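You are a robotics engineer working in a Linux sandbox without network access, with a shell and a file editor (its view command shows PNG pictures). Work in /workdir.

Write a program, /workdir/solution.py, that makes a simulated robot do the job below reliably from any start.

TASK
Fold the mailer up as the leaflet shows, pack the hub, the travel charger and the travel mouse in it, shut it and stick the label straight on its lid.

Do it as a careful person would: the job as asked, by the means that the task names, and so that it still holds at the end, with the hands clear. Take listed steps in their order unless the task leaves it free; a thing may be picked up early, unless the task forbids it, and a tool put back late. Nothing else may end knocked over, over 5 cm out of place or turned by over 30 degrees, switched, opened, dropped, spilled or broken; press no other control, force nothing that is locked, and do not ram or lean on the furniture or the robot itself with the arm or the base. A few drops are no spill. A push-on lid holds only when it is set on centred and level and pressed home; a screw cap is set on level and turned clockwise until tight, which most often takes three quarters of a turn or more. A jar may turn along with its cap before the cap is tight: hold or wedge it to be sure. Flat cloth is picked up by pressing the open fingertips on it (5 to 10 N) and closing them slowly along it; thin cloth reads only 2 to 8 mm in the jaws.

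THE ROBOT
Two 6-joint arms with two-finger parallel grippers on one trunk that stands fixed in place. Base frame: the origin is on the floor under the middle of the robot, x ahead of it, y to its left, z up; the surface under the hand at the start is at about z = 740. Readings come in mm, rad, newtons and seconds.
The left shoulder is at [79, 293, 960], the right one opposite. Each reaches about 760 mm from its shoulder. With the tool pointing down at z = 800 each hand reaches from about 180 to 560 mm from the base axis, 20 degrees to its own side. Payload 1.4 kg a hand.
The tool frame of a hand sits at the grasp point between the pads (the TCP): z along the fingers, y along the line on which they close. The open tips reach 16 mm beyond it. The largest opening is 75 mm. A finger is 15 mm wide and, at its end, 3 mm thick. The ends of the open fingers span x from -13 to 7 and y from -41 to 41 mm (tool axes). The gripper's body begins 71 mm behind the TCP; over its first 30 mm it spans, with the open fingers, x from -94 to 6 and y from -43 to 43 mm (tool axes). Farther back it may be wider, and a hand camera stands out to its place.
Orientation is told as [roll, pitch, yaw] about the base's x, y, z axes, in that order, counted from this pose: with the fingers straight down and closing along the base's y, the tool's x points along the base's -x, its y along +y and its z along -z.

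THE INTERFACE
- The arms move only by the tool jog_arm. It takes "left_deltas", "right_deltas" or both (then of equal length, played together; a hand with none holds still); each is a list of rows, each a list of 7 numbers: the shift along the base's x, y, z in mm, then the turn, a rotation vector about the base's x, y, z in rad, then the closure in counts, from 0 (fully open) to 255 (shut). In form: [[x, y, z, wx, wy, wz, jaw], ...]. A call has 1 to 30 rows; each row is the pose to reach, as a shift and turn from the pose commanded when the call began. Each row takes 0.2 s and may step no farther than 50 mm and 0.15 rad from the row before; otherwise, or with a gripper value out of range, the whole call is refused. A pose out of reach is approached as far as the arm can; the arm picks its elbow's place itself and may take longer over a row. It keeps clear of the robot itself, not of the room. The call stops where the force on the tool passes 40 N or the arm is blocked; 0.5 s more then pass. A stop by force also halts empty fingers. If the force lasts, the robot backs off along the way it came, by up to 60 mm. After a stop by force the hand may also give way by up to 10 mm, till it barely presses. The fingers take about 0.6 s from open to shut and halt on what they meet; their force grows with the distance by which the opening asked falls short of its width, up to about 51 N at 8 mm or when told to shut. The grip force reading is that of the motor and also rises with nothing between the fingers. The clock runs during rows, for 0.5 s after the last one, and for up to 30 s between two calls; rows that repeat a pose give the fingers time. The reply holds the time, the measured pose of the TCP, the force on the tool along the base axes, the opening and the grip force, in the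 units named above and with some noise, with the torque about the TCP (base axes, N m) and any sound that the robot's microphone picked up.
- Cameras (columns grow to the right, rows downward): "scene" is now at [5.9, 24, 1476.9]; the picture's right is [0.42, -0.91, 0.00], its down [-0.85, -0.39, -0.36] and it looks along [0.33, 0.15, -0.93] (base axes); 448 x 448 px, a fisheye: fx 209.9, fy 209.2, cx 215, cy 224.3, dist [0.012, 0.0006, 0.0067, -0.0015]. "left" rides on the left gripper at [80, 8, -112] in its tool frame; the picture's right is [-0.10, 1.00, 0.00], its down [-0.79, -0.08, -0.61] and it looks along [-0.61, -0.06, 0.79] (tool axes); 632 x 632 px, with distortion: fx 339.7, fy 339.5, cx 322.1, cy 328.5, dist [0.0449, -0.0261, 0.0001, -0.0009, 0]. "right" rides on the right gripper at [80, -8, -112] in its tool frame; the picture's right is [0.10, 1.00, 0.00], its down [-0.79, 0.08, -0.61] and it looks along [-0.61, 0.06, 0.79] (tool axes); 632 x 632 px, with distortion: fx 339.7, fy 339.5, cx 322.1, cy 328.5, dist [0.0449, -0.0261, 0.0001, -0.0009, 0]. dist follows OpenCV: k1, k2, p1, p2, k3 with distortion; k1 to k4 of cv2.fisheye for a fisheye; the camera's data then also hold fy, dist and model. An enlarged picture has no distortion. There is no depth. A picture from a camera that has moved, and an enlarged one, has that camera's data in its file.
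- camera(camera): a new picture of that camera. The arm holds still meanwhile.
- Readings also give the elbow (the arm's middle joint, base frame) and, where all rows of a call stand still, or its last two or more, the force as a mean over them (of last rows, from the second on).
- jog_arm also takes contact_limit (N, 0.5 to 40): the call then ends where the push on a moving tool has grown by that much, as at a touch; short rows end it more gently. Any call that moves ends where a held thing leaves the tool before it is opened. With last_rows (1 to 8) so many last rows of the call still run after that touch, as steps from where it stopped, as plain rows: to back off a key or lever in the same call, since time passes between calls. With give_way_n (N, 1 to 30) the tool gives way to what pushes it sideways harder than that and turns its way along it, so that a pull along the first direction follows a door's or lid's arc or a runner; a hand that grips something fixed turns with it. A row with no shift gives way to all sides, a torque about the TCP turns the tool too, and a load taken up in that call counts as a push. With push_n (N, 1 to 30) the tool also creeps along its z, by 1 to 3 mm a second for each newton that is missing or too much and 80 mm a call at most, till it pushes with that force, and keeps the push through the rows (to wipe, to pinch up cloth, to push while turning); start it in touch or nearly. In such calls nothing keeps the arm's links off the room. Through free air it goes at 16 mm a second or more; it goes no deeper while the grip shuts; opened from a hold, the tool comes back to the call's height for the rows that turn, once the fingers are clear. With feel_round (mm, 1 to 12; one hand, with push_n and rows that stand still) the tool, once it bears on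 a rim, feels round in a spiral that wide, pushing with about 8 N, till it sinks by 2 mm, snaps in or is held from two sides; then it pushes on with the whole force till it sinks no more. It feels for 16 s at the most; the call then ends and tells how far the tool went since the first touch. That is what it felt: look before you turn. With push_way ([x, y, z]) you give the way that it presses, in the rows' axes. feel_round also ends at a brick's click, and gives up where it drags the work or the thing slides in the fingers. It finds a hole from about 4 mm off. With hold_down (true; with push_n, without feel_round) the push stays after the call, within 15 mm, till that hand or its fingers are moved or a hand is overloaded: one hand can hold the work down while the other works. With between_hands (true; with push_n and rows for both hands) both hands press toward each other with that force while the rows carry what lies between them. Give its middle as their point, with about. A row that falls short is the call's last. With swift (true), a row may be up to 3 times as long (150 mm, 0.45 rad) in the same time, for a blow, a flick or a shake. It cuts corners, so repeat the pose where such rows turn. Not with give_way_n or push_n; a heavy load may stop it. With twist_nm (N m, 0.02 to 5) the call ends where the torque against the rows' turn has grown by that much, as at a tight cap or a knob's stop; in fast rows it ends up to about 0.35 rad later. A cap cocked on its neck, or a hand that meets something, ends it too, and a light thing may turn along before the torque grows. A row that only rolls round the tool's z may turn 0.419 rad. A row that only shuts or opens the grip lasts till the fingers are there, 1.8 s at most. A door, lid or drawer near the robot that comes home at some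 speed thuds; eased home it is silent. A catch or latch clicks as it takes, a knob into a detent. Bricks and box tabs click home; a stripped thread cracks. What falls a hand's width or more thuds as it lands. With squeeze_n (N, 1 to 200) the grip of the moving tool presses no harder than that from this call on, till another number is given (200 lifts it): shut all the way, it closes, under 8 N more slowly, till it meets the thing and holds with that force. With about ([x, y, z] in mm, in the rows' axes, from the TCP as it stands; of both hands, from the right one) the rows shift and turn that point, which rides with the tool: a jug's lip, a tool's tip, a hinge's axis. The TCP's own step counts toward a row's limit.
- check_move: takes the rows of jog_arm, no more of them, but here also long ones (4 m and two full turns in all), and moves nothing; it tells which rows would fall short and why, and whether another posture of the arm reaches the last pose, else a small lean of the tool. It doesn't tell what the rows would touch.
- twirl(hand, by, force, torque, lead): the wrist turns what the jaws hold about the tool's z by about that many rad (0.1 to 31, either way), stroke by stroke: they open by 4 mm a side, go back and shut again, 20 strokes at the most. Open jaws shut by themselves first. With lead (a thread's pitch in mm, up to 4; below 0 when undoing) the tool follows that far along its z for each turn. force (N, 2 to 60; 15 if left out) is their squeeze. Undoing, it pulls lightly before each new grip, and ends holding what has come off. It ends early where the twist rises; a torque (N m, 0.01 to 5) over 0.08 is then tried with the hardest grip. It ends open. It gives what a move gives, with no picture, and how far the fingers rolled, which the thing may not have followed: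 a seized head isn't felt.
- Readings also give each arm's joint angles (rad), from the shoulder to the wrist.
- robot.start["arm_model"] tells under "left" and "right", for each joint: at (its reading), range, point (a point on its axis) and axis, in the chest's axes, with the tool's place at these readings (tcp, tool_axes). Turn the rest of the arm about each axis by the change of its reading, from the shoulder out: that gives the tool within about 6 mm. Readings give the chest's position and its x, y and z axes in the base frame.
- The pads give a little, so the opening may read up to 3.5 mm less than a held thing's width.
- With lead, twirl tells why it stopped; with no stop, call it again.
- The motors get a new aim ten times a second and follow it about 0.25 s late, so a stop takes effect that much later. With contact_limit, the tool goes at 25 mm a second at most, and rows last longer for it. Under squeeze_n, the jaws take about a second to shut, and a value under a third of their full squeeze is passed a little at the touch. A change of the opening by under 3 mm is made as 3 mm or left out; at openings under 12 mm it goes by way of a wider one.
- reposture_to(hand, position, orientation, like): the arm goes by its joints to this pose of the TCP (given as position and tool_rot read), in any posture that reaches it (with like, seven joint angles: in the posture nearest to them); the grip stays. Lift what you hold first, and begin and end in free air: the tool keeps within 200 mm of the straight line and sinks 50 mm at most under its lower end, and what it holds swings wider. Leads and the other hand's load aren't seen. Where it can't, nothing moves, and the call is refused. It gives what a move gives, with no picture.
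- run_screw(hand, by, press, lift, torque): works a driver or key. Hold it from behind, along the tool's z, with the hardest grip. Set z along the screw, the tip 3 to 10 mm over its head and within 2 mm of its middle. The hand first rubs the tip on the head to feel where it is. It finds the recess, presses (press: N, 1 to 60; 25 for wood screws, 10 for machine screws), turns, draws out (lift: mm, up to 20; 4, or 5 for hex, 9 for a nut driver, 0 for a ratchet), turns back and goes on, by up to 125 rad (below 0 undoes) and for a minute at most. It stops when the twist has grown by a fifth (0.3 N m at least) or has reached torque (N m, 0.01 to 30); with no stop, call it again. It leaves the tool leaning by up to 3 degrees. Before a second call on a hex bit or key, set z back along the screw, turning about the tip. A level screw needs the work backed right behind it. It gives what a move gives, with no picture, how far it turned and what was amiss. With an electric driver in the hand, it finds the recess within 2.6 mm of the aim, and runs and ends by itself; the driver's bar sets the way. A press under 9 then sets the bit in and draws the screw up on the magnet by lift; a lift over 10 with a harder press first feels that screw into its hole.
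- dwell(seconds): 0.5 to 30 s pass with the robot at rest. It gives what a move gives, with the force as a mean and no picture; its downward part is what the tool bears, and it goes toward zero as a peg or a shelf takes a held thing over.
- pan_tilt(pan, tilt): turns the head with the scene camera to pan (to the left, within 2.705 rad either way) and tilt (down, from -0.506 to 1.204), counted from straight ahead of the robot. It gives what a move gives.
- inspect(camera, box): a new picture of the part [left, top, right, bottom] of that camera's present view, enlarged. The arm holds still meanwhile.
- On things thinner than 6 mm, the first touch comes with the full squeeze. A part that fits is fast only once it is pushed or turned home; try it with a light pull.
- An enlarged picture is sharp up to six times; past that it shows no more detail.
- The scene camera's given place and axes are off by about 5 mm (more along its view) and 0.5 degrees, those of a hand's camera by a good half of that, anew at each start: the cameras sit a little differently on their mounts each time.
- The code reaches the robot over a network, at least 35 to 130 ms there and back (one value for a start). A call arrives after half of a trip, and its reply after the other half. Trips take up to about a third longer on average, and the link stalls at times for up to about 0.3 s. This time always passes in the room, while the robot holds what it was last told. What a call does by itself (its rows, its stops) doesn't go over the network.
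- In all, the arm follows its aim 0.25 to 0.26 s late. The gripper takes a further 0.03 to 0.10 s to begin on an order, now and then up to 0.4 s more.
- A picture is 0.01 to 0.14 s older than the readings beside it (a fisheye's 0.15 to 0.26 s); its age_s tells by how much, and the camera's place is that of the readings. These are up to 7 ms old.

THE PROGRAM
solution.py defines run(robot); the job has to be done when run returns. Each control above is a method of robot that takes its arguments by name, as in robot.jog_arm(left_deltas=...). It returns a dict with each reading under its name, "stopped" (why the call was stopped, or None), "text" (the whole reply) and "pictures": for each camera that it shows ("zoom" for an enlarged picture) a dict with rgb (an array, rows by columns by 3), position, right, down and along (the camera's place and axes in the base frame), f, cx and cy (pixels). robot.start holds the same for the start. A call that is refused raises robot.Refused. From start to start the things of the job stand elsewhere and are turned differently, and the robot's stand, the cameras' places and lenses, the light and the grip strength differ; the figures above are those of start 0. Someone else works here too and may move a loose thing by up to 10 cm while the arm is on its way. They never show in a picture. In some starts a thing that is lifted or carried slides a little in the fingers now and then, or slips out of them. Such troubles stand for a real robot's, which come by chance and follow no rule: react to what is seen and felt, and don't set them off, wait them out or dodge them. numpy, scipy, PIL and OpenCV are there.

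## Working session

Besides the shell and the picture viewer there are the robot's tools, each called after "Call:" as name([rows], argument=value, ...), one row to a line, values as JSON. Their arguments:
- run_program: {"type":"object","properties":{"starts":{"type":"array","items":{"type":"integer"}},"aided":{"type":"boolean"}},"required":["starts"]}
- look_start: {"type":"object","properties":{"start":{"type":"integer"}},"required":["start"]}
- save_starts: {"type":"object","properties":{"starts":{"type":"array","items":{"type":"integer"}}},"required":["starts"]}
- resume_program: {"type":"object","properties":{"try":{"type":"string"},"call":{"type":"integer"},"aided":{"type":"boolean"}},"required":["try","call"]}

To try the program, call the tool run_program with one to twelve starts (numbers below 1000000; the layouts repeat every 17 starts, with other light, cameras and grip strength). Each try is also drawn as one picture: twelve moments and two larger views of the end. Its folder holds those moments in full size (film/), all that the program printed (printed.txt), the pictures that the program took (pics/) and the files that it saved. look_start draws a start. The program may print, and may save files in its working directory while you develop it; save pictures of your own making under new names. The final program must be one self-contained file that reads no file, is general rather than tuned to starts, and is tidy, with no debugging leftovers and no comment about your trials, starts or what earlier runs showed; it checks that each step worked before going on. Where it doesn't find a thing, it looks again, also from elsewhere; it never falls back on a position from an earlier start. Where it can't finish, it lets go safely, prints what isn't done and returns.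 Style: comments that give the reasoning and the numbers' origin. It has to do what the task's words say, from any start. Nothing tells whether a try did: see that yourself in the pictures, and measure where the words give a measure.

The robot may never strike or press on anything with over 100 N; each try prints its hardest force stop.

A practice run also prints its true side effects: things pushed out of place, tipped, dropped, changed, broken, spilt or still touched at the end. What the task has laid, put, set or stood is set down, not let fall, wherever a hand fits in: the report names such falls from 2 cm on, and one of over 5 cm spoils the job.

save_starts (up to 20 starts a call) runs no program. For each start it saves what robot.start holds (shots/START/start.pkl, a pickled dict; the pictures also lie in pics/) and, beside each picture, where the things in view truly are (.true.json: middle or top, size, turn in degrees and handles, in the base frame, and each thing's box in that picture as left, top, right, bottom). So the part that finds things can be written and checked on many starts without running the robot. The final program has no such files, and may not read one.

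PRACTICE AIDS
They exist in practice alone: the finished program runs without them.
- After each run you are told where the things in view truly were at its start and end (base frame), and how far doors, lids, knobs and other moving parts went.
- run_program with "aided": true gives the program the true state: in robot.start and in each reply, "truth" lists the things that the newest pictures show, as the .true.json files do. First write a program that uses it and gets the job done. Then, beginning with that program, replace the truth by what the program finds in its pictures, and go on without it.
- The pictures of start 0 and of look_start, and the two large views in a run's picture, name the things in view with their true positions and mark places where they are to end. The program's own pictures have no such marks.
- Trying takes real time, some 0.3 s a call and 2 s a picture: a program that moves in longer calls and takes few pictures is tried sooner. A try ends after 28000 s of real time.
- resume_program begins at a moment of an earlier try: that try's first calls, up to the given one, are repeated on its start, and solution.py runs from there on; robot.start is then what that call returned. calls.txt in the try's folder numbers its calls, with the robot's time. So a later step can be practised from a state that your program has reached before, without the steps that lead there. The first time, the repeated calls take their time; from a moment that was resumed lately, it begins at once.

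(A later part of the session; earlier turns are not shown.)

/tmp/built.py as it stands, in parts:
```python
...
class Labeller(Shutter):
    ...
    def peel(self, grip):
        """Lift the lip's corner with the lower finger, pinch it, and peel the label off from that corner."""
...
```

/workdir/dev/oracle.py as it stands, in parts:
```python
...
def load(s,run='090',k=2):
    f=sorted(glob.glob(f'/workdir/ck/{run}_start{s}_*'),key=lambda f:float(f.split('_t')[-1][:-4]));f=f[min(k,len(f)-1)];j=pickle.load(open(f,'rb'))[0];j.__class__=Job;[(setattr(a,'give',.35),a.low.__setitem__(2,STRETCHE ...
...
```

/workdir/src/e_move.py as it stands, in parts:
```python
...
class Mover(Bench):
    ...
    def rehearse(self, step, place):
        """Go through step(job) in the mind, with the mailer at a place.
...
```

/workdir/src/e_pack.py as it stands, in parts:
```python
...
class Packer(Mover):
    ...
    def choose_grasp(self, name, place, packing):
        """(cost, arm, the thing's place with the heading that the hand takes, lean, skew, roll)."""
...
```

```bash
cd /workdir; cat dev/o1.txt | tail -4; grep -h "note -\?1 -\?1" runs/107_*/log.txt runs/105_start106/log.txt | sed 's/\.00//g' | tr -s ' '; ls -d runs/107_*
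```

```text
104 2   -1 -1 (235,[231.5 -10 0 ]) (50,[355 -10 0]) (0,[355 -10 0]) (65,[355 -10 -5]) (80,[355 -10 10]) 29s
105 3   -1 1 (211,[247.5 -10 0 ]) (50,[355 -10 0]) (84,[365 0 -5]) (100,[355 30 10]) (50,[355 -10 0]) 88s
106 4   1 -1 (147,[290.5 -10 0 ]) (77,[355 0 -5]) (202,[385 120 0]) (50,[355 -10 0]) (0,[355 -10 0]) 83s
107 5   -1 -1 (238,[229.5 -10 0 ]) (159,[345 30 5]) (207,[365 120 0]) (50,[355 -10 0]) (0,[355 -10 0]) 37s
[127] note -1 -1 (238,[229.5 -10. 0. ]) (123,[345. 60. 5.]) (207,[365. 120. 0.]) (50,[355. -10. 0.]) (0,[355. -10. 0.])
[97] note -1 -1 (162,[281.5 -30. 0. ]) (84,[355. -40. -5.]) (51,[355. -40. -5.]) (146,[395. -10. -25.]) (79,[345. 10. 5.])
[178] note -1 1 (226,[237.5 -10. 0. ]) (60,[355. 0. 0.]) (99,[385. 10. 0.]) (112,[345. 50. 0.]) (50,[355. -10. 0.])
[154] note -1 -1 (604,[203. 10. 0.]) (73,[365. -20. -5.]) (23,[365. -20. -5.]) (79,[365. -30. -5.]) (50,[355. -10. 0.])
[167] note 1 -1 (153,[286.5 -10. 0. ]) (81,[355. 0. 0.]) (10,[355. 0. 0.]) (10,[355. 0. 0.]) (10,[355. 0. 0.])
[169] note -1 -1 (226,[237.5 -10. 0. ]) (50,[355. -10. 0.]) (0,[355. -10. 0.]) (65,[355. -10. -5.]) (67,[355. -10. -5.])
[157] note -1 1 (229,[235.5 -10. 0. ]) (50,[355. -10. 0.]) (75,[355. -10. -5.]) (93,[355. 30. 5.]) (43,[355. 30. 5.])
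[138] note -1 -1 (229,[235.5 -10. 0. ]) (112,[355. 50. 5.]) (214,[355. 120. 5.]) (50,[355. -10. 0.]) (0,[355. -10. 0.])
[87] note -1 -1 (142,[293.5 -10. 0. ]) (60,[355. -20. 0.]) (21,[355. -20. 0.]) (112,[365. -50. -15.]) (50,[355. -10. 0.])
[94] note -1 -1 (78,[336.5 -10. 0. ]) (50,[355. -10. 0.]) (7,[355. -10. 0.]) (68,[345. -20. 0.]) (18,[345. -20. 0.])
[173] note -1 -1 (584,[203. -40. 0.]) (60,[355. -20. 0.]) (10,[355. -20. 0.]) (75,[355. -30. -5.]) (25,[355. -30. -5.])
[86] note -1 -1 (220,[243.5 -40. 0. ]) (79,[365. -30. -5.]) (63,[365. -30. -5.]) (117,[375. -10. -20.]) (75,[355. -30. 5.])
[113] note 1 -1 (147,[290.5 -10. 0. ]) (68,[355. 0. -5.]) (202,[385. 120. 0.]) (50,[355. -10. 0.]) (0,[355. -10. 0.])
runs/107_start107
runs/107_start108
runs/107_start110
runs/107_start114
runs/107_start120
runs/107_start121
runs/107_start122
runs/107_start124
runs/107_start126
runs/107_start129
runs/107_start131
runs/107_start133
```

```bash
cd /workdir; cat src/f_fold.py
```

```text
# ---------------------------------------------------------------- the tray
# A crease takes about 2 N at a panel's edge. Held bent for some seconds, it springs back to 0.6 of
# that bend; so each wall and flap is bent to about 140 degrees in order to stand by itself.
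# Places are in the mailer's frame and follow from its measures. The hands' yaws and leans are those
# at which their bodies and cameras clear the panels, the table and each other.

FORWARD = PANELS["front"][2]        # from the lid toward the front wall
WORK_Y = 40.0                       # where a hand works on the front wall: near the holder's line, or the blank turns


def folded(panel, point, folds, flat="floor"):
    """Where the folds put a point of the flat blank while one panel stays on the table."""
    frames = panel_frames(np.eye(4), folds)
    return carry(invert(frames[flat]) @ frames[panel], point)


def hook(edge, way, tilt, depth, lean, opening):
    """The step that puts the outer fingertip a depth past the edge of a panel which stands at a tilt."""
    slant = min(lean, 90 - tilt)        # the pad bears on the edge, or the tip on the face
    return edge - depth * (way * sin(slant) + UP * cos(slant)), lean, opening


def across(way, tilt, force):
    """A force square to a tilted panel, folding it further."""
    return force * (UP * cos(tilt) - way * sin(tilt))


def rolled(side):
    """The folds of a finished side wall."""
    return {("outer", side): 90, ("rim", side): 80, ("inner", side): 100,
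            ("front ear", side): 90, ("back ear", side): 90}


def sprung(side):
    """The folds of a side wall that was let go before it had latched."""
    return {**rolled(side), ("outer", side): 70, ("rim", side): 60, ("inner", side): 60}


def under_tuck(side, back, lid, inboard=20.0):
    """The step that has a hand's shut fingers under the tuck flap, from its side."""
    # While the flap is low it rides on the fingers' slanting edge, well above their ends.
    below = np.interp(back + lid, [0, 60, 90, 110], [25, 17, 8, 3])
    return (folded("tuck", [242, side * (TUCK_Y - inboard), -below], {"back": back, "lid": lid}),
            mirrored(side, np.interp(back, [50, 110], [-10, 60]), np.interp(back, [80, 140], [50, 30]),
                     np.interp(back, [20, 70], [68, 90])))


class Folder(Packer):
    """Steps 1 to 5 of the leaflet. One hand works while the other holds the mailer."""

    def lead(self, arm, way, axes, steps, speed=70.0, push=(0, 0, 0)):
        """Lead the fingertip that is outermost along a way through steps (place, lean against the way, opening)."""
        pad = np.array([0, np.sign(axes[:, 1] @ way) / 2, 0])
        poses = [self.spot(place, about(np.cross(UP, way), lean) @ axes, gap * pad) for place, lean, gap in steps]
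        return self.move(arm, poses, speed, self.in_room(push), [step[2] for step in steps])

    def stroke(self, arm, steps, speed=100.0, push=(0, 0, 0)):
        """Lead the shut fingers' ends through steps (place, axes)."""
        return self.move(arm, [self.spot(*step) for step in steps], speed, self.in_room(push), 0)

    def has_card(self, arm):
        return 1.2 < arm.gap < 4.5      # the pads give, so card reads 2.1 to 2.7

    def let_go(self, arm, opening=30, away=(0, 0, 55)):
        """Stop pushing, open the jaws, draw the hand away and bring it beside the mailer."""
        here = arm.tip
        self.move(arm, [here] * 3 + [pose(self.in_room(away)) @ here], 120, opening=[arm.opening] + [opening] * 3)
        self.move(arm, [self.beside(arm)], 200)

    # ------------------------------------------------------------ front and back walls

    def lever(self, arm):
        """How far beyond the table's edge the robot's plate lets a fingertip press on the blank, and that pose."""
        # Over an edge that lies right under the plate, the hand reaches in flatter.
        lean, toward = (np.interp(self.edge, [160, 195], ends) for ends in ((48, 38), (168, 145)))
        axes = mirrored(arm.side, 85, lean, toward)
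        joints = arm.posture(pose([self.edge + 20, self.place[1], TABLE_Z], axes))
        for beyond in range(30, 3, -1):
            target = pose([self.edge - beyond, self.place[1] + arm.side * 60, TABLE_Z + CARD], axes)
            joints = arm.solve(target, arm.goal if joints is None else joints)[0]
            if off_plate(arm.asked(joints, np.zeros(3)), 0) > 3:
                break
        return beyond, target

    def prise(self, side):
        """No finger gets under flat card. So tip the blank over the table's edge, put one under its
        raised end, and bend the back crease with that."""
        arm, holder, outward = self.arms[side], self.arms[-side], np.interp(self.place[0], [250, 330], [5, 17])
        axes = mirrored(side, -outward, 52, 90 - outward)

        def under(back, lid=0.0, inboard=25.0):
            # The jaws stay open: on the lower finger's pad the card doesn't slide off sideways.
            place = folded("tuck", [234, side * (TUCK_Y - inboard), -22], {"back": back, "lid": lid})
            return self.spot(place, axes, (0, side * FULL_OPENING / 2, 0))
        # A tilt of one in four is enough; at one in two the blank slides. A short lever is pressed
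        # harder, and the blank then comes to rest against the underside of the hand.
        beyond, lever = self.lever(holder)
        lever = pose(-beyond / 4 * UP) @ lever
        self.stand_by(holder, arm)
        self.hop({holder: (pose([40, 0, 28]) @ lever, 0)}, 45)
        self.move(holder, [pose([5, 0, 6 + beyond / 4]) @ lever], 60)
        self.move(holder, [lever] * 2, 30, [(0, 0, 0), -np.interp(beyond, [8, 25], [18, 1.5]) * UP])
        trace(self, "tipped", holder)
        self.move(arm, [pose(80 * UP) @ under(15, 0, -45), under(15, 0, -20), under(15)], 150, opening=FULL_OPENING)
        trace(self, "under", arm)
        self.move(holder, [lever, pose([10, 0, 15]) @ lever, pose([45, 0, 45]) @ lever], 50)
        toward = np.interp(self.edge, [150, 250], [125, 95])
        self.hold(holder, (22, -side * 40), mirrored(-side, 90, 30, toward), 14, 45)
        self.move(arm, [under(30, 3), under(44, 8)], 120)
        self.rest(2)
        trace(self, "prised", arm)
        self.folds = {"floor": 0, "back": 18, "lid": 6}
        self.survey("back")
        bent, self.folds = self.folds["back"] > 14, {"floor": 4, "back": 14}
        self.move(arm, [under(28, 2), under(12), under(12, 0, -40)], 120)
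        self.unhold(holder)
        self.expect(bent, "the back crease didn't bend")

    def crease_front(self, arm):
        """With the back wall held down the floor stands off the table, and a finger gets under the front wall."""
        axes, down = mirrored(arm.side, 90), hand(0, 22, 0)[:, 2]

        def at(reach, back, front, depth=0.0):
            return folded("front", [-FLOOR_X - reach, arm.side * WORK_Y, depth], {"back": back, "front": front}, "back")
        steps = [(at(WALL + 8, 0, 0) + 70 * UP, 10, 70), (at(WALL + 7, 0, 0) + 5 * UP, 22, 70)]
        self.lead(arm, FORWARD, axes, steps, 120)
        trace(self, "under", arm)
        # Floor and wall rise as one, till they are steep enough for the hand to grip the wall.
        steps = [(at(WALL - max(0, 6 - back / 7), back, 0) + depth * down, 22, opening)
                 for back, depth, opening in [(6, 12, 60), (20, 15, 50), (35, 16, 40), (50, 18, 30), (66, 19, 20)]]
        self.lead(arm, FORWARD, axes, steps, 90)
        self.lead(arm, FORWARD, axes, [(at(38, 66, 0, CARD / 2), 24, 0)] * 3)
        trace(self, "gripped", arm)
        self.expect(self.has_card(arm), "the front wall isn't in the jaws")
        # The wall stays steep in the jaws while the floor goes back down, so the crease between them bends.
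        steps = [(at(38, back, tilt - back, CARD / 2), 90 - tilt, 0)
                 for back, tilt in [(50, 72), (33, 82), (16, 95), (0, 110)]]
        self.lead(arm, FORWARD, axes, steps, 70, np.outer([1, 2, 3, 4], -UP))
        self.folds = {**self.folds, "front": 80}
        # The wrist turns no farther, so the outer finger alone pushes on.
        steps = [(at(reach, 0, front), lean, opening) for reach, front, lean, opening in [
            (39, 110, -20, 10), (41, 112, -18, 24), (43, 122, -12, 24), (43, 132, -10, 24), (43, 142, -10, 24)]]
        self.lead(arm, FORWARD, axes, steps, 40, [(3, 0, -3), (5, 0, -2.5), (5, 0, -3), (4.5, 0, -4), (4.5, 0, -8)])
        # It must rest at 85 degrees or more, or its ears keep the side walls from latching. Beyond 136 degrees
        # they bear on the flat side walls, which takes this much force, counted from where the finger truly is.
        for push in [(6, 0, -14), (8, 0, -21), (8, 0, -24)]:
            self.move(arm, [pose(-self.lag(arm) * UP) @ arm.aim], 40, self.in_room(push))
            trace(self, "over", arm)
        self.rest(9)
        self.lead(arm, FORWARD, axes, [(at(42, 5, 110), 5, 40), (at(35, 10, 60), 18, 75)])
        trace(self, "free", arm)

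    def hold_side(self, arm):
        """Hold the blank down by the end of a side wall, out of the way of the back wall's ear."""
        self.hold(arm, (10, arm.side * 198), mirrored(arm.side, 45, 34, 90), height=30)

    def raise_lid(self, arm):
        """Bend the back crease further by lifting the floor, then put the floor down: the lid now hangs in the air."""
        holder, axes, y = self.arms[-arm.side], mirrored(arm.side, 90), arm.side * WORK_Y

        def floor(back, depth, lean):
            return hook(folded("floor", [-FLOOR_X, y, 0], {"back": back}, "back"), FORWARD, back, depth, lean, 75)

        def wall(back, front, depth=CARD / 2):
            return folded("front", [-FLOOR_X - 35, y, depth], {"back": back, "front": front}, "back")
        steps = [((-72, y, 90), 10, 75), ((-72, y, 50), 18, 75), ((-68.5, y, 4), 20, 75)]
        self.lead(arm, FORWARD, axes, steps, 110)
        angles = (10, 25, 40, 55, 68)
        self.lead(arm, FORWARD, axes, [floor(back, 14, 20) for back in angles], 100,
                  [across(FORWARD, back, 1.5) for back in angles])
        self.rest(4)
        trace(self, "cranked", arm)
        self.lead(arm, FORWARD, axes, [floor(30, 10, 15), (wall(30, 75, -25), -12, 60)], 100)
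        self.lead(arm, FORWARD, axes, [(wall(30, 74), -14, 0)] * 3)
        trace(self, "gripped", arm)
        self.expect(self.has_card(arm), "the front wall isn't in the jaws")
        aside = self.spot([60, holder.side * 190, 90], mirrored(holder.side, 60, 25, 90))
        self.move(holder, [holder.tip, pose(25 * UP) @ holder.tip, aside], 150)
        self.lead(arm, FORWARD, axes, [(wall(15, 80), -5, 0), (wall(0, 85), 5, 0)], 40, [(0, 0, 0), -3 * UP])
        self.folds = {"front": 85, "back": 22}
        self.hold_side(holder)
        self.lead(arm, FORWARD, axes, [(wall(0, 85, -15), 5, 30), (wall(0, 85, -15) + 60 * UP, 5, 30)], 120)
        trace(self, "lid up", arm)

    def crease_back(self, arm):
        """Sweep the lid's end up and over. The back crease has the longest lever, so it is the one that gives."""
        def steps(*angles):
            return [under_tuck(arm.side, *pair) for pair in angles]
        beside, axes = under_tuck(arm.side, 14, 0, -22)
        self.stroke(arm, [((0, arm.side * 150, 150), mirrored(arm.side, 20, 30, 70)),
                          (beside + [-10, arm.side * 25, 80], axes), (beside, axes), *steps((14, 0))], 170)
        self.stroke(arm, steps((30, 3), (45, 8), (60, 12), (75, 15), (90, 16)), 150)
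        self.stroke(arm, steps((107, 17), (124, 18), (139, 18)), 130, across(-FORWARD, 140, 1.2))
        self.rest(8)
        trace(self, "back over", arm)
        self.folds = {"front": 85, "back": 82, "lid": 6}
        self.stroke(arm, steps((120, 14), (100, 9), (80, 3), (68, 0), (68, 0, -50)), 170)

    def raise_walls(self, side):
        """Step 2 of the leaflet, or what is left of it, with the hand of one side at work."""
        arm, holder = self.arms[side], self.arms[-side]
        self.stand_by(holder, arm)
        if "floor" in self.folds or not self.folds:     # the blank still rests on its lid
            self.hold(holder, (95, -side * 42), mirrored(-side, 60, 48, 110), height=50)
            if "front" not in self.folds:
                self.crease_front(arm)
            self.raise_lid(arm)
        else:
            self.hold_side(holder)
        self.crease_back(arm)
        self.unhold(holder)
        self.stand_by(arm, holder)
        self.survey("lid")
        self.expect(self.folds["lid"] > -15, "the back wall doesn't stand")

    # ------------------------------------------------------------ holding the mailer by a wall

    def take_along(self, arm, grip, goal):
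        """Slide the mailer to a place by the wall that a hand grips, and press it on the table there."""
        for last in (False, False, True):
            self.move(arm, [grip], 80, -10 * UP)        # the table's friction then holds against 5 N
            self.survey("lid")
            start, held, way = self.place, invert(self.box) @ grip, shift(self.place, goal)
            if last or np.all(abs(way) < [6, 6, 3]):
                break
            self.place = start + way
            if way[1] * arm.side < -10:                 # the other hand makes room for the wing that comes toward it
                self.stand_by(self.arms[-arm.side])
            self.move(arm, [on_table(*(start + share * way)) @ held for share in np.linspace(0, 1, 5)], 80)
            grip = arm.aim
        self.expect(np.linalg.norm(self.lag(arm)[:2]) < 11, "something holds the mailer back")

    def back_grip(self, side, angle):
        return self.spot(folded("back", [FLOOR_X + 41, side * 78, CARD / 2], {"back": angle}),
                         about([0, 1, 0], 90 - angle) @ mirrored(side, -90, 46, 90))

    def grip_back(self, arm, goal):
        """Take the back wall from the hand's own end, past its ear and the lid's wing, and bring it to a place."""
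        target = self.back_grip(arm.side, 81)
        near = pose(self.in_room([5, 0, 0])) @ target
        beside = pose(self.in_room([0, arm.side * 100, 20])) @ near
        self.move(arm, [pose(40 * UP) @ beside, beside, near], 170, opening=66)
        self.settle(arm)
        self.move(arm, [target] * 4, 80, opening=[36, 0, 0, 0])
        self.expect(self.has_card(arm), "the back wall isn't in the jaws")
        self.take_along(arm, self.back_grip(arm.side, 87), goal)
        trace(self, "back gripped", arm)

    def grip_front(self, arm, goal):
        """Take the front wall from above, near the hand's own end, and bring it to a place."""
        target = self.spot([-FLOOR_X, arm.side * 60, 43], mirrored(arm.side, 90, 52, 90))
        self.hop({arm: (pose(35 * UP) @ target, 36)}, 90)
        self.move(arm, [target] * 4, 80, opening=[36, 0, 0, 0])
        self.expect(self.has_card(arm), "the front wall isn't in the jaws")
        self.take_along(arm, target, goal)
        trace(self, "front gripped", arm)

    # ------------------------------------------------------------ ears and side walls

    def fold_ear(self, arm, wall):
        """Step 3 of the leaflet: sweep an ear into the tray with the shut fingers."""
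        side, sign = arm.side, PANELS[wall][2][0]
        ear, axes = (wall + " ear", side), mirrored(side, -70, 33, 60)

        def step(angle, reach=40.0):
            return folded(ear, [sign * (FLOOR_X + 20), side * (EAR_Y + reach), -4], {wall: 86, ear: angle}), axes
        first = step(-35, 45)[0]        # bending the wall has pushed its ears backward
        outside = first + [0, side * 35, 0]
        self.stroke(arm, [(outside + 70 * UP, axes), (outside + 5 * UP, axes), (first, axes)], 170)
        angles = np.array([0, 30, 60, 90, 115, 142])
        pushes = 1.8 * np.c_[-sign * cos(angles), -side * sin(angles), 0 * angles]
        self.stroke(arm, [step(angle) for angle in angles], 70, pushes)
        self.rest(6)
        trace(self, "ear over", arm)
        through = np.linalg.norm(self.lag(arm)) < 12        # the crease alone holds the finger back by 7 mm at most
        self.stroke(arm, [step(100), step(55), (step(55)[0] + [0, side * 30, 70], axes)], 150)
        self.expect(through, f"a {wall} ear doesn't fold in")

    def right_front(self, arm):
        """Folding an ear leaves the front wall leaning out: push it upright again."""
        side, axes = arm.side, mirrored(arm.side, 0, 25, 60)
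        steps = [((-88, side * 70, 100), axes), ((-88, side * 70, 45), axes), ((-59, side * 70, 45), axes)]
        self.stroke(arm, steps[:1], 150)
        self.stroke(arm, steps[1:], 70, [(0, 0, 0), (2, 0, 0)])
        self.rest(3)
        trace(self, "righted", arm)
        self.stroke(arm, steps[1::-1], 100)

    def raise_side(self, arm, lifted):
        """Step 4: the holder goes to a lifted pose, so that the shut fingers get under the side wall, and raise it."""
        side, holder = arm.side, self.arms[-arm.side]
        out, held, axes = PANELS["outer", side][2], holder.aim, hand(0, 20)

        def at(y, z):
            return (-12, side * y, z), -44, 0

        def behind(outer):
            give = min(outer / 3, 10)   # of each of the two creases nearer to the finger
            folds = {("outer", side): outer, ("rim", side): give, ("inner", side): give}
            end = folded(("inner", side), [-12, side * SIDE_END, 0], folds)
            return hook(end, out, outer + 2 * give, 20, 30, 0)[0] + 2 * out, -44, 0
        self.lead(arm, -out, axes, [at(246, 100), at(246, 20)], 170)
        self.settle(arm)
        self.move(holder, [pose(lifted[:3, 3], about(self.box[:3, 0], side * 5) @ lifted[:3, :3])], 60)
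        trace(self, "lifted")
        self.lead(arm, -out, axes, [at(240, 5), at(212, 6), behind(20)], 80)
        self.folds = {**self.folds, **sprung(side)}
        self.move(holder, [held, held], 60, [(0, 0, 0), -10 * UP])
        self.lead(arm, -out, axes, [behind(outer) for outer in (35, 50, 65, 80)], 100)
        trace(self, "raised")

    def lies_flat(self, side):
        return self.folds.get(("outer", side), 0) < 22

    def stands(self, side):
        """Whether a side wall was last seen upright by itself; one that hasn't latched springs back to 70 degrees."""
        return self.folds.get(("outer", side), 0) > 86

    def roll_side(self, arm, raised):
        """Step 5: roll the inner leaf over the ears with the upper finger, while the lower one backs the outer wall."""
        side, axes = arm.side, hand(0, 25)
        out = PANELS["outer", side][2]

        def face(tilt):
            # The fingertip keeps 20 mm from the leaf's end, or it may slip past it; at last it needs the longer lever.
            folds = {("outer", side): 90, ("rim", side): tilt / 2 - 45, ("inner", side): tilt / 2 - 45}
            x, y = (np.interp(tilt, [180, 238], ends) for ends in ((-14, -8), (202, 207)))
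            return folded(("inner", side), [x, side * y, -1], folds)
        # For each tilt of the leaf, the lean and the opening that keep the lower finger on the outer wall.
        steps = [(120, 44, 36), (140, 43, 54), (160, 40, 55), (185, 30, 51), (210, 14, 46), (228, 0, 39),
                 (238, -12, 38)]
        if not raised:      # a wall that has sprung open again is scooped up from outside, however far it was rolled
            steps, way = steps[2:], [(246, 100, 0), (246, 22, 0), (190, 48, 10), (135, 73, 54)]
            self.lead(arm, -out, axes, [((-14, side * y, z), -43, opening) for y, z, opening in way], 130)
            self.folds = {**self.folds, **sprung(side)}
        self.lead(arm, -out, axes, [(face(tilt), -lean, opening) for tilt, lean, opening in steps], 80,
                  [across(out, tilt, 2.5) * [1, tilt < 180, 1] for tilt, _, _ in steps])
        trace(self, "roll", arm)

    def latch_side(self, arm, stood):
        """Squeeze the double wall shut and press it down, ever harder, till both its tabs click into the floor.

        If it already stood by itself, they may be in and stay silent."""
        side, axes = arm.side, hand(0, 25)
        out = PANELS["outer", side][2]

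        def squeeze(y, z, lean, tight):
            # The inner fingertip is at y and z. The outer pad is that much within the wall's outer upper edge.
            return (-8, side * y, z), lean, (FLOOR_Y + CARD / 2 - y) * cos(lean) + (WALL + 1 - z) * sin(lean) - tight
        # The hand leans so that its inner tip is ahead at the leaf's foot, where the tabs are.
        heard = self.lead(arm, -out, axes, [squeeze(75, 25, 24, 0)], 70)
        heard += self.lead(arm, -out, axes, [squeeze(85, 31, 22, 1), squeeze(93, 34, 18, 1)], 25)
        for tight, force in ((4, 7), (6, 10), (9, 14)):
            heard += self.lead(arm, -out, axes, [squeeze(96, 34, 18, tight)] * 3, 25)
            trace(self, "squeezed", arm)
            self.expect(arm.gap < 25, "the inner leaf isn't rolled in")     # the double wall reads 16 at most
            heard += self.lead(arm, -out, axes, [squeeze(96, 28, 35, tight)] * 2, 40, -force * UP)
            trace(self, "down", arm)
            if heard.count("click") >= 2:
                break
            heard += self.lead(arm, -out, axes, [squeeze(93, 28, 35, -3)] * 2 + [squeeze(93, 34, 18, -2)], 60)
        self.lead(arm, -out, axes, [squeeze(84, 31, 30, -8)] * 2 + [((-8, side * 80, 70), 10, 45)], 100)
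        trace(self, "pressed", arm)
        self.expect(stood or heard.count("click") >= 2, "the side wall's tabs didn't click")
        self.let_go(arm, 45)

    def first_side(self, side, goal):
        """The lid's weight still pulls the back wall over, so it is that wall which the other hand holds upright."""
        arm, holder, flat, stood = self.arms[side], self.arms[-side], self.lies_flat(side), self.stands(side)
        self.grip_back(holder, goal)
        if flat:
            self.fold_ear(arm, "front")
            self.fold_ear(arm, "back")
            self.right_front(arm)
            self.raise_side(arm, pose(self.in_room([0, -side * 9, 18])) @ self.back_grip(-side, 72))
        else:
            self.right_front(arm)
        self.roll_side(arm, flat)
        self.latch_side(arm, stood)
        self.let_go(holder, 60, (5, -side * 100, 40))
        self.folds = {**self.folds, "front": 88, "back": 87, **rolled(side)}
        self.survey("lid")

    def second_side(self, side, goal):
        """The first side keeps both walls upright now. The holder leaves before the wrists would meet."""
        arm, holder, flat, stood = self.arms[side], self.arms[-side], self.lies_flat(side), self.stands(side)
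        self.grip_front(holder, goal)
        if flat:
            self.fold_ear(arm, "front")
            self.fold_ear(arm, "back")
            self.raise_side(arm, pose(14 * UP) @ holder.aim)
        self.roll_side(arm, flat)
        self.let_go(holder)
        self.latch_side(arm, stood)
        self.folds = {**self.folds, "front": 90, "back": 89, **rolled(side)}
        self.survey("lid")
```

```bash
cd /workdir; cat src/h_label.py; cat dev/o1.txt | tail -3
```

```text
# ---------------------------------------------------------------- the label
# Its frame lies under its middle, with x from its free lip toward the feeder's back.

LABEL_X = 45.5                      # half of its length along x
LIP = -15.0                         # from here forward it stands out from the feeder, and here it bends
FLAP = LABEL_X - LIP                # the part beyond that line
CORNER = 41.0                       # from its middle to the fingers, which then lie just within its side
FEEDER_Z = 75.0                     # its height on the feeder
LABEL_Y = -21.0                     # the leaflet draws it this far right of the lid's middle
# A way to hold the lip: the corner (the fingers' slanting edges point away from the label), the turn of
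# the hand within the plane of its pads, the lean of that plane from upright, and how far the
# fingertips are from the line on which the label bends.
Grip = namedtuple("Grip", "corner skew lean short")
LEANS = (55, 50, 45, 40)            # a flatter hand bends the lip less, but takes more room before the robot
SKEWS = range(-30, 46, 15)
LABEL_GRIPS = sorted((Grip(corner, skew, lean, 15.0) for corner in SIDES for skew in SKEWS for lean in LEANS),
                     key=lambda grip: 10 * (grip.corner != LEFT) + abs(grip.skew) - 4 * grip.lean)
LABEL_STATIONS = np.mgrid[355:416:20, -50:71:40, 0:46:15].reshape(3, -1).T.astype(float)


def pinch(grip, x, y, z, roll=0.0, opening=0.0):
    """The pose, in the label's frame, of a hand whose lower fingertip is at a place; y counts toward its corner."""
    axes = about([1, 0, 0], grip.corner * roll) @ about([0, -1, 0], grip.lean) @ hand(90 * grip.corner, grip.skew, 90)
    return pose(np.array([x, grip.corner * y, z]) + opening / 2 * np.array([cos(grip.lean), 0, sin(grip.lean)]), axes)


def outline_in(picture, brown, plane, places, rim, out):
    """Of places (x, y, turn) in a plane, the one at which a rim best has paper within it and card outside.

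    Returns it with a score that is 1 where that is so all along the rim."""
    def card(step):
        points = placed(places, rim + step * out)
        return np.nan_to_num(picture.sample(brown, carry(plane, np.dstack([points, 0 * points[..., 0]])))).mean(1)
    scores = (card(1) + card(3) - card(-1) - card(-3)) / 4
    return places[scores.argmax()], scores.max()


class Labeller(Shutter):
    """Step 8 of the leaflet."""

    def peel(self, grip):
        """Lift the lip's corner with the lower finger, pinch it, and peel the label off from that corner."""
        arm = self.arms[RIGHT]

        def at(x, y, z, roll=0.0, opening=0.0):
            return on_table(*self.things["label"]) @ pinch(grip, x, y, FEEDER_Z + z, roll, opening)
        self.travel({arm: (at(-70, CORNER, 50, 0, 26), FULL_OPENING)})
        self.move(arm, [at(-65, CORNER, 25, 0, 26)] * 2)
        self.expect(self.sight(arm, "label"), "the label isn't where it was")
        self.move(arm, [at(-65, CORNER, 25, 0, 26), at(-62, CORNER, -9, 0, 26)], 100, opening=26)
        self.settle(arm)
        self.move(arm, [at(-38, CORNER, -9, 0, 26), at(-33, CORNER, 2, 0, 20), at(-28, CORNER, 8, 0, 6)], 40,
                  opening=[26, 20, 6])
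        x, z = LIP - grip.short * sin(grip.lean), grip.short * cos(grip.lean)
        # Jaws that shut hard at once jerk the paper taut; jaws that stay loose let the peeling turn it.
        self.move(arm, [at(x, CORNER, z)] * 2, opening=0, squeeze_n=7)
        self.move(arm, [arm.aim] * 5, squeeze_n=30)
        trace(self, "pinched", arm)
        # The corner rises on an arc toward the opposite one, so that the glue lets go bit by bit.
        self.move(arm, [at(x + ahead, y, z + up, roll) for up, ahead, y, roll in [
            (8, 2, 41, 5), (18, 5, 38, 10), (30, 8, 32, 14), (42, 10, 24, 17), (56, 12, 15, 17), (75, 12, 5, 12),
            (100, 10, 0, 0)]], 40)
        trace(self, "peeled", arm)

    def over_lid(self, grip, slope, height=0.0):
        """The pose of the hand for which a label that slopes so has its far edge a height over its place on the lid."""
        x, z = -FLAP * cos(slope) - grip.short * sin(grip.lean), FLAP * sin(slope) + grip.short * cos(grip.lean)
        return self.box @ pose([LABEL_X, LABEL_Y, LID_Z + height]) @ pinch(grip, x, CORNER, z)

    def slip(self, grip, slope):
        """How far the label that hangs 20 mm over the lid has slid out of the jaws, and turned in them; None if unseen.

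        The other hand's camera faces it squarely, so that its sagging doesn't show as either."""
        picture, brown = self.view_box(self.arms[LEFT])
        plane = self.box @ pose([LABEL_X, LABEL_Y, LID_Z + 20], about([0, 1, 0], slope))
        places, edge = np.mgrid[-24:24:0.5, :1, -20:20:0.5].reshape(3, -1).T, np.outer(np.arange(-36, 37, 3), [0, 1])
        (out, _, turned), score = outline_in(picture, brown, plane, places, edge, np.array([1, 0]))
        trace(self, "slip", picture, out, turned, score)
        return (out - grip.corner * CORNER * sin(turned), turned) if score > 0.5 else None

    def lay(self, grip):
        """Lay the label down. It sticks where it first touches, so it is set straight while it still hangs free."""
        arm, slope = self.arms[RIGHT], 102 - grip.lean      # it sags by 12 degrees from the plane of the pads
        self.travel({arm: (self.over_lid(grip, slope, 70), 0)})
        self.stroke(self.arms[LEFT], [((75, 30, 135), mirrored(LEFT, 130, 25, 115))], 150)
        for _ in range(4):
            self.move(arm, [self.over_lid(grip, slope, 20)], 60)
            self.settle(arm)
            slip = self.slip(grip, slope)
            # Paper reads 0.2 to 0.4 mm in the jaws.
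            self.expect(slip or arm.gap > 0.1, "the label hasn't come off its feeder")
            out, turned = slip or (0, 0)
            grip = grip._replace(short=grip.short + out, skew=grip.skew - turned)
            if abs(out) < 3 and abs(turned) < 2:
                break
        if grip.corner == LEFT:         # held by that corner, it turns by 2 degrees as it comes down
            grip = grip._replace(skew=grip.skew - 2)
        # On an arc round the far edge's place each corner comes down at that place, however much it sags.
        self.move(arm, [self.over_lid(grip, slope + 20, 15)], 60)
        self.move(arm, [self.over_lid(grip, lower) for lower in np.linspace(slope + 20, 7, 7)], 30)
        trace(self, "laid", arm)

    def label_on_lid(self):
        """The label's place in the mailer's frame, or None if it isn't seen on the lid."""
        picture = self.look(carry(self.box, grid([-90, 90], [-130, 130], LID_Z)).reshape(-1, 3))
        brown, lid = brownness(picture, self.ground), self.box @ pose(LID_Z * UP)
        out = np.repeat([(1, 0), (-1, 0), (0, 1), (0, -1)], 9, 0)
        rim = (out + out[:, ::-1] * np.tile(np.linspace(-0.8, 0.8, 9), 4)[:, None]) * np.divide(LOOKS["label"][:2], 2)
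        place, around = np.array([0, LABEL_Y, 0]), np.mgrid[-10:11, -10:11, -10:11].reshape(3, -1).T
        for step in (2.5, 0.3):
            place, score = outline_in(picture, brown, lid, place + step * around, rim, out)
        trace(self, "label", picture, place, score)
        return place if score > 0.45 else None

    def pin(self):
        """Hold the label down with the other hand while the fingers are drawn out from under its corner."""
        arm, pinner = self.arms[RIGHT], self.arms[LEFT]
        self.stroke(pinner, [((25, LABEL_Y, LID_Z + above), PRESSING) for above in (32, 10)], 150)
        self.settle(pinner)
        self.stroke(pinner, [((25, LABEL_Y, LID_Z), PRESSING)], 30, -3 * UP)
        self.move(arm, [arm.aim] * 3 + [arm.aim @ pose([0, 0, -30])], 40, opening=9, squeeze_n=200)
        trace(self, "out", arm, pinner)
        self.move(arm, [pose(self.in_room([25, -140, 20])) @ arm.aim, self.beside(arm)], 150)
        self.unhold(pinner)

    def press_on(self):
        """Dab the label on all over, from its middle out; a wiping finger would drag it."""
        for x, ys in ((0, (0, -20, -41, 20, 41)), (30, range(41, -42, -20)), (-28, range(-41, 42, 20))):
            for y in ys:
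                # The lip is still bent up from the jaws, so the finger comes down on it from higher.
                self.dab(x, LABEL_Y + y, 6, 22 if x < 0 else 10)
        self.let_go(self.arms[LEFT], 0, (0, 50, 30))
        trace(self, "stuck")

    def label_grip(self):
        """The plainest grip in which the label can be peeled and laid, and where the box has to stand for it."""
        for grip in LABEL_GRIPS:
            with suppress(Stuck):
                if self.rehearse(lambda job: job.peel(grip), self.place)[0] < 60:
                    cost, place, _ = self.station(lambda job: (job.lay(grip), job.pin(), job.press_on()), BOX_SHAPE,
                                                  self.place, np.r_[[self.place], LABEL_STATIONS])
                    if cost < 300:
                        return grip, place
        raise Stuck("the label is out of reach")

    def turn_box(self):
        """Drag the shut box by its lid till the label can be laid on it. Returns the grip for that."""
        for _ in range(5):
            grip, place = self.label_grip()
            trace(self, "note", grip, place)
            if np.all(abs(shift(self.place, place)) < [10, 12, 4]):
                return grip
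            self.drag(place, SHUT_BOX)
            self.survey()
        raise Stuck("the box doesn't slide to where the label can be laid on it")

    def stick_label(self):
        """Fetch the label, unless it is on the lid already, and press it on."""
        self.park(*self.arms.values())
        self.survey()
        grip = None
        if self.label_on_lid() is None:
            self.seek("label")
            grip = self.turn_box()
        self.stand_by(self.arms[LEFT])
        if grip:
            self.peel(grip)
            self.lay(grip)
            self.pin()
        self.press_on()
        self.park(*self.arms.values())
        self.survey()
        place = self.label_on_lid()
        self.expect(place is not None and abs(place[2]) < 5, "the label isn't straight on the lid")
106 4   1 -1 (147,[290.5 -10 0 ]) (77,[355 0 -5]) (202,[385 120 0]) (50,[355 -10 0]) (0,[355 -10 0]) 83s
107 5   -1 -1 (238,[229.5 -10 0 ]) (159,[345 30 5]) (207,[365 120 0]) (50,[355 -10 0]) (0,[355 -10 0]) 37s
108 6   -1 -1 (162,[281.5 -30 0 ]) (119,[355 -40 -5]) (51,[355 -40 -5]) (146,[395 -10 -25]) (79,[345 10 5]) 40s
```

```bash
cd /workdir/dev; cat > t80.py <<'E'
from oracle import *
import re
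runs={}
for f in glob.glob('/workdir/ck/1*_start*'):
    m=re.match(r'(\d+)_start(\d+)_',os.path.basename(f));runs.setdefault((m[1],int(m[2])),[]).append(f)
keys=sorted(runs,key=lambda k:(k[1]%17,k))
part=int(sys.argv[1])
for k in keys[part::2]:
    try: j=load(k[1],k[0],0)
    except Exception as e: continue
    if getattr(j,'stage',0)!=1: continue
    j.robot=type('R',(),{'check_move':lambda s,**k:{'text':''}})()
    o=f'{k[1]%17} {k}'
    for n in GOODS:
        c=j.choose_grasp(n,j.things[n],False)
        if c[0]>8: o+=f' {n[-5:]} {j.things[n][:2].round()} {c[0]:.0f}'
    j.place=USUAL_PLACE.copy()
    for i,g in enumerate(LABEL_GRIPS):
        if j.rehearse(lambda job: job.peel(g), j.place)[0]<60: break
    else: i=None
    o+=f' label {j.things["label"].round()} #{i}'
    print(o,flush=True)
E
(timeout 570 python t80.py 0 > o1.txt 2>&1 &); timeout 570 python t80.py 1 > o2.txt 2>&1; sleep 5; cat o1.txt o2.txt | sort -n
```

```text
0 ('102', 102) label [ 518. -362.  -16.] #0
0 ('105', 119) label [ 524. -360.  -15.] #0
1 ('102', 103) label [ 657. -176.   38.] #0
1 ('107', 120) label [ 654. -176.   38.] #0
2 ('102', 104) label [ 480. -443.   20.] #1
2 ('107', 121) label [ 487. -444.   19.] #1
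3 ('102', 105) arger [ 298. -387.] 12 label [ 402. -406.  -22.] #0
3 ('107', 122) arger [ 284. -389.] 12 label [ 389. -408.  -22.] #0
4 ('102', 106) label [ 494. -256.  -29.] #0
4 ('105', 106) label [ 494. -256.  -29.] #0
5 ('105', 107) label [ 504. -238.   -6.] #0
5 ('107', 107) label [ 504. -237.   -7.] #0
5 ('107', 124) label [ 511. -238.   -6.] #0
6 ('102', 108) label [ 634. -382.  -28.] #0
6 ('105', 108) label [ 634. -382.  -28.] #0
6 ('107', 108) label [ 634. -382.  -28.] #0
7 ('102', 109) label [ 628. -366.    4.] #0
7 ('107', 126) label [ 632. -372.    3.] #0
8 ('102', 110) label [ 387. -397.   10.] #1
8 ('105', 110) label [ 387. -398.   10.] #1
8 ('107', 110) label [ 387. -398.   10.] #1
9 ('102', 111) label [ 513. -455.  -31.] #0
9 ('105', 111) label [ 513. -455.  -31.] #0
10 ('105', 112) label [ 681. -369.   18.] #0
10 ('107', 129) label [ 676. -359.   18.] #0
11 ('105', 113) label [ 463. -406.  -28.] #0
12 ('102', 114) label [ 433. -465.  -11.] #0
12 ('105', 114) label [ 433. -465.  -11.] #0
12 ('107', 114) label [ 433. -465.  -11.] #0
12 ('107', 131) label [ 434. -459.  -11.] #0
13 ('101', 81) hub [638. 304.] 10 label [ 592. -210.  -33.] #0
13 ('101', 98) hub [630. 310.] 10 label [ 588. -205.  -33.] #0
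13 ('102', 115) hub [638. 300.] 10 label [ 590. -214.  -34.] #0
13 ('105', 115) hub [638. 301.] 10 label [ 589. -214.  -34.] #0
14 ('102', 116) label [ 629. -420.   -6.] #0
14 ('107', 133) label [ 628. -428.   -6.] #0
15 ('105', 117) label [ 599. -355.    4.] #0
16 ('105', 118) label [ 650. -355.  -31.] #0
```

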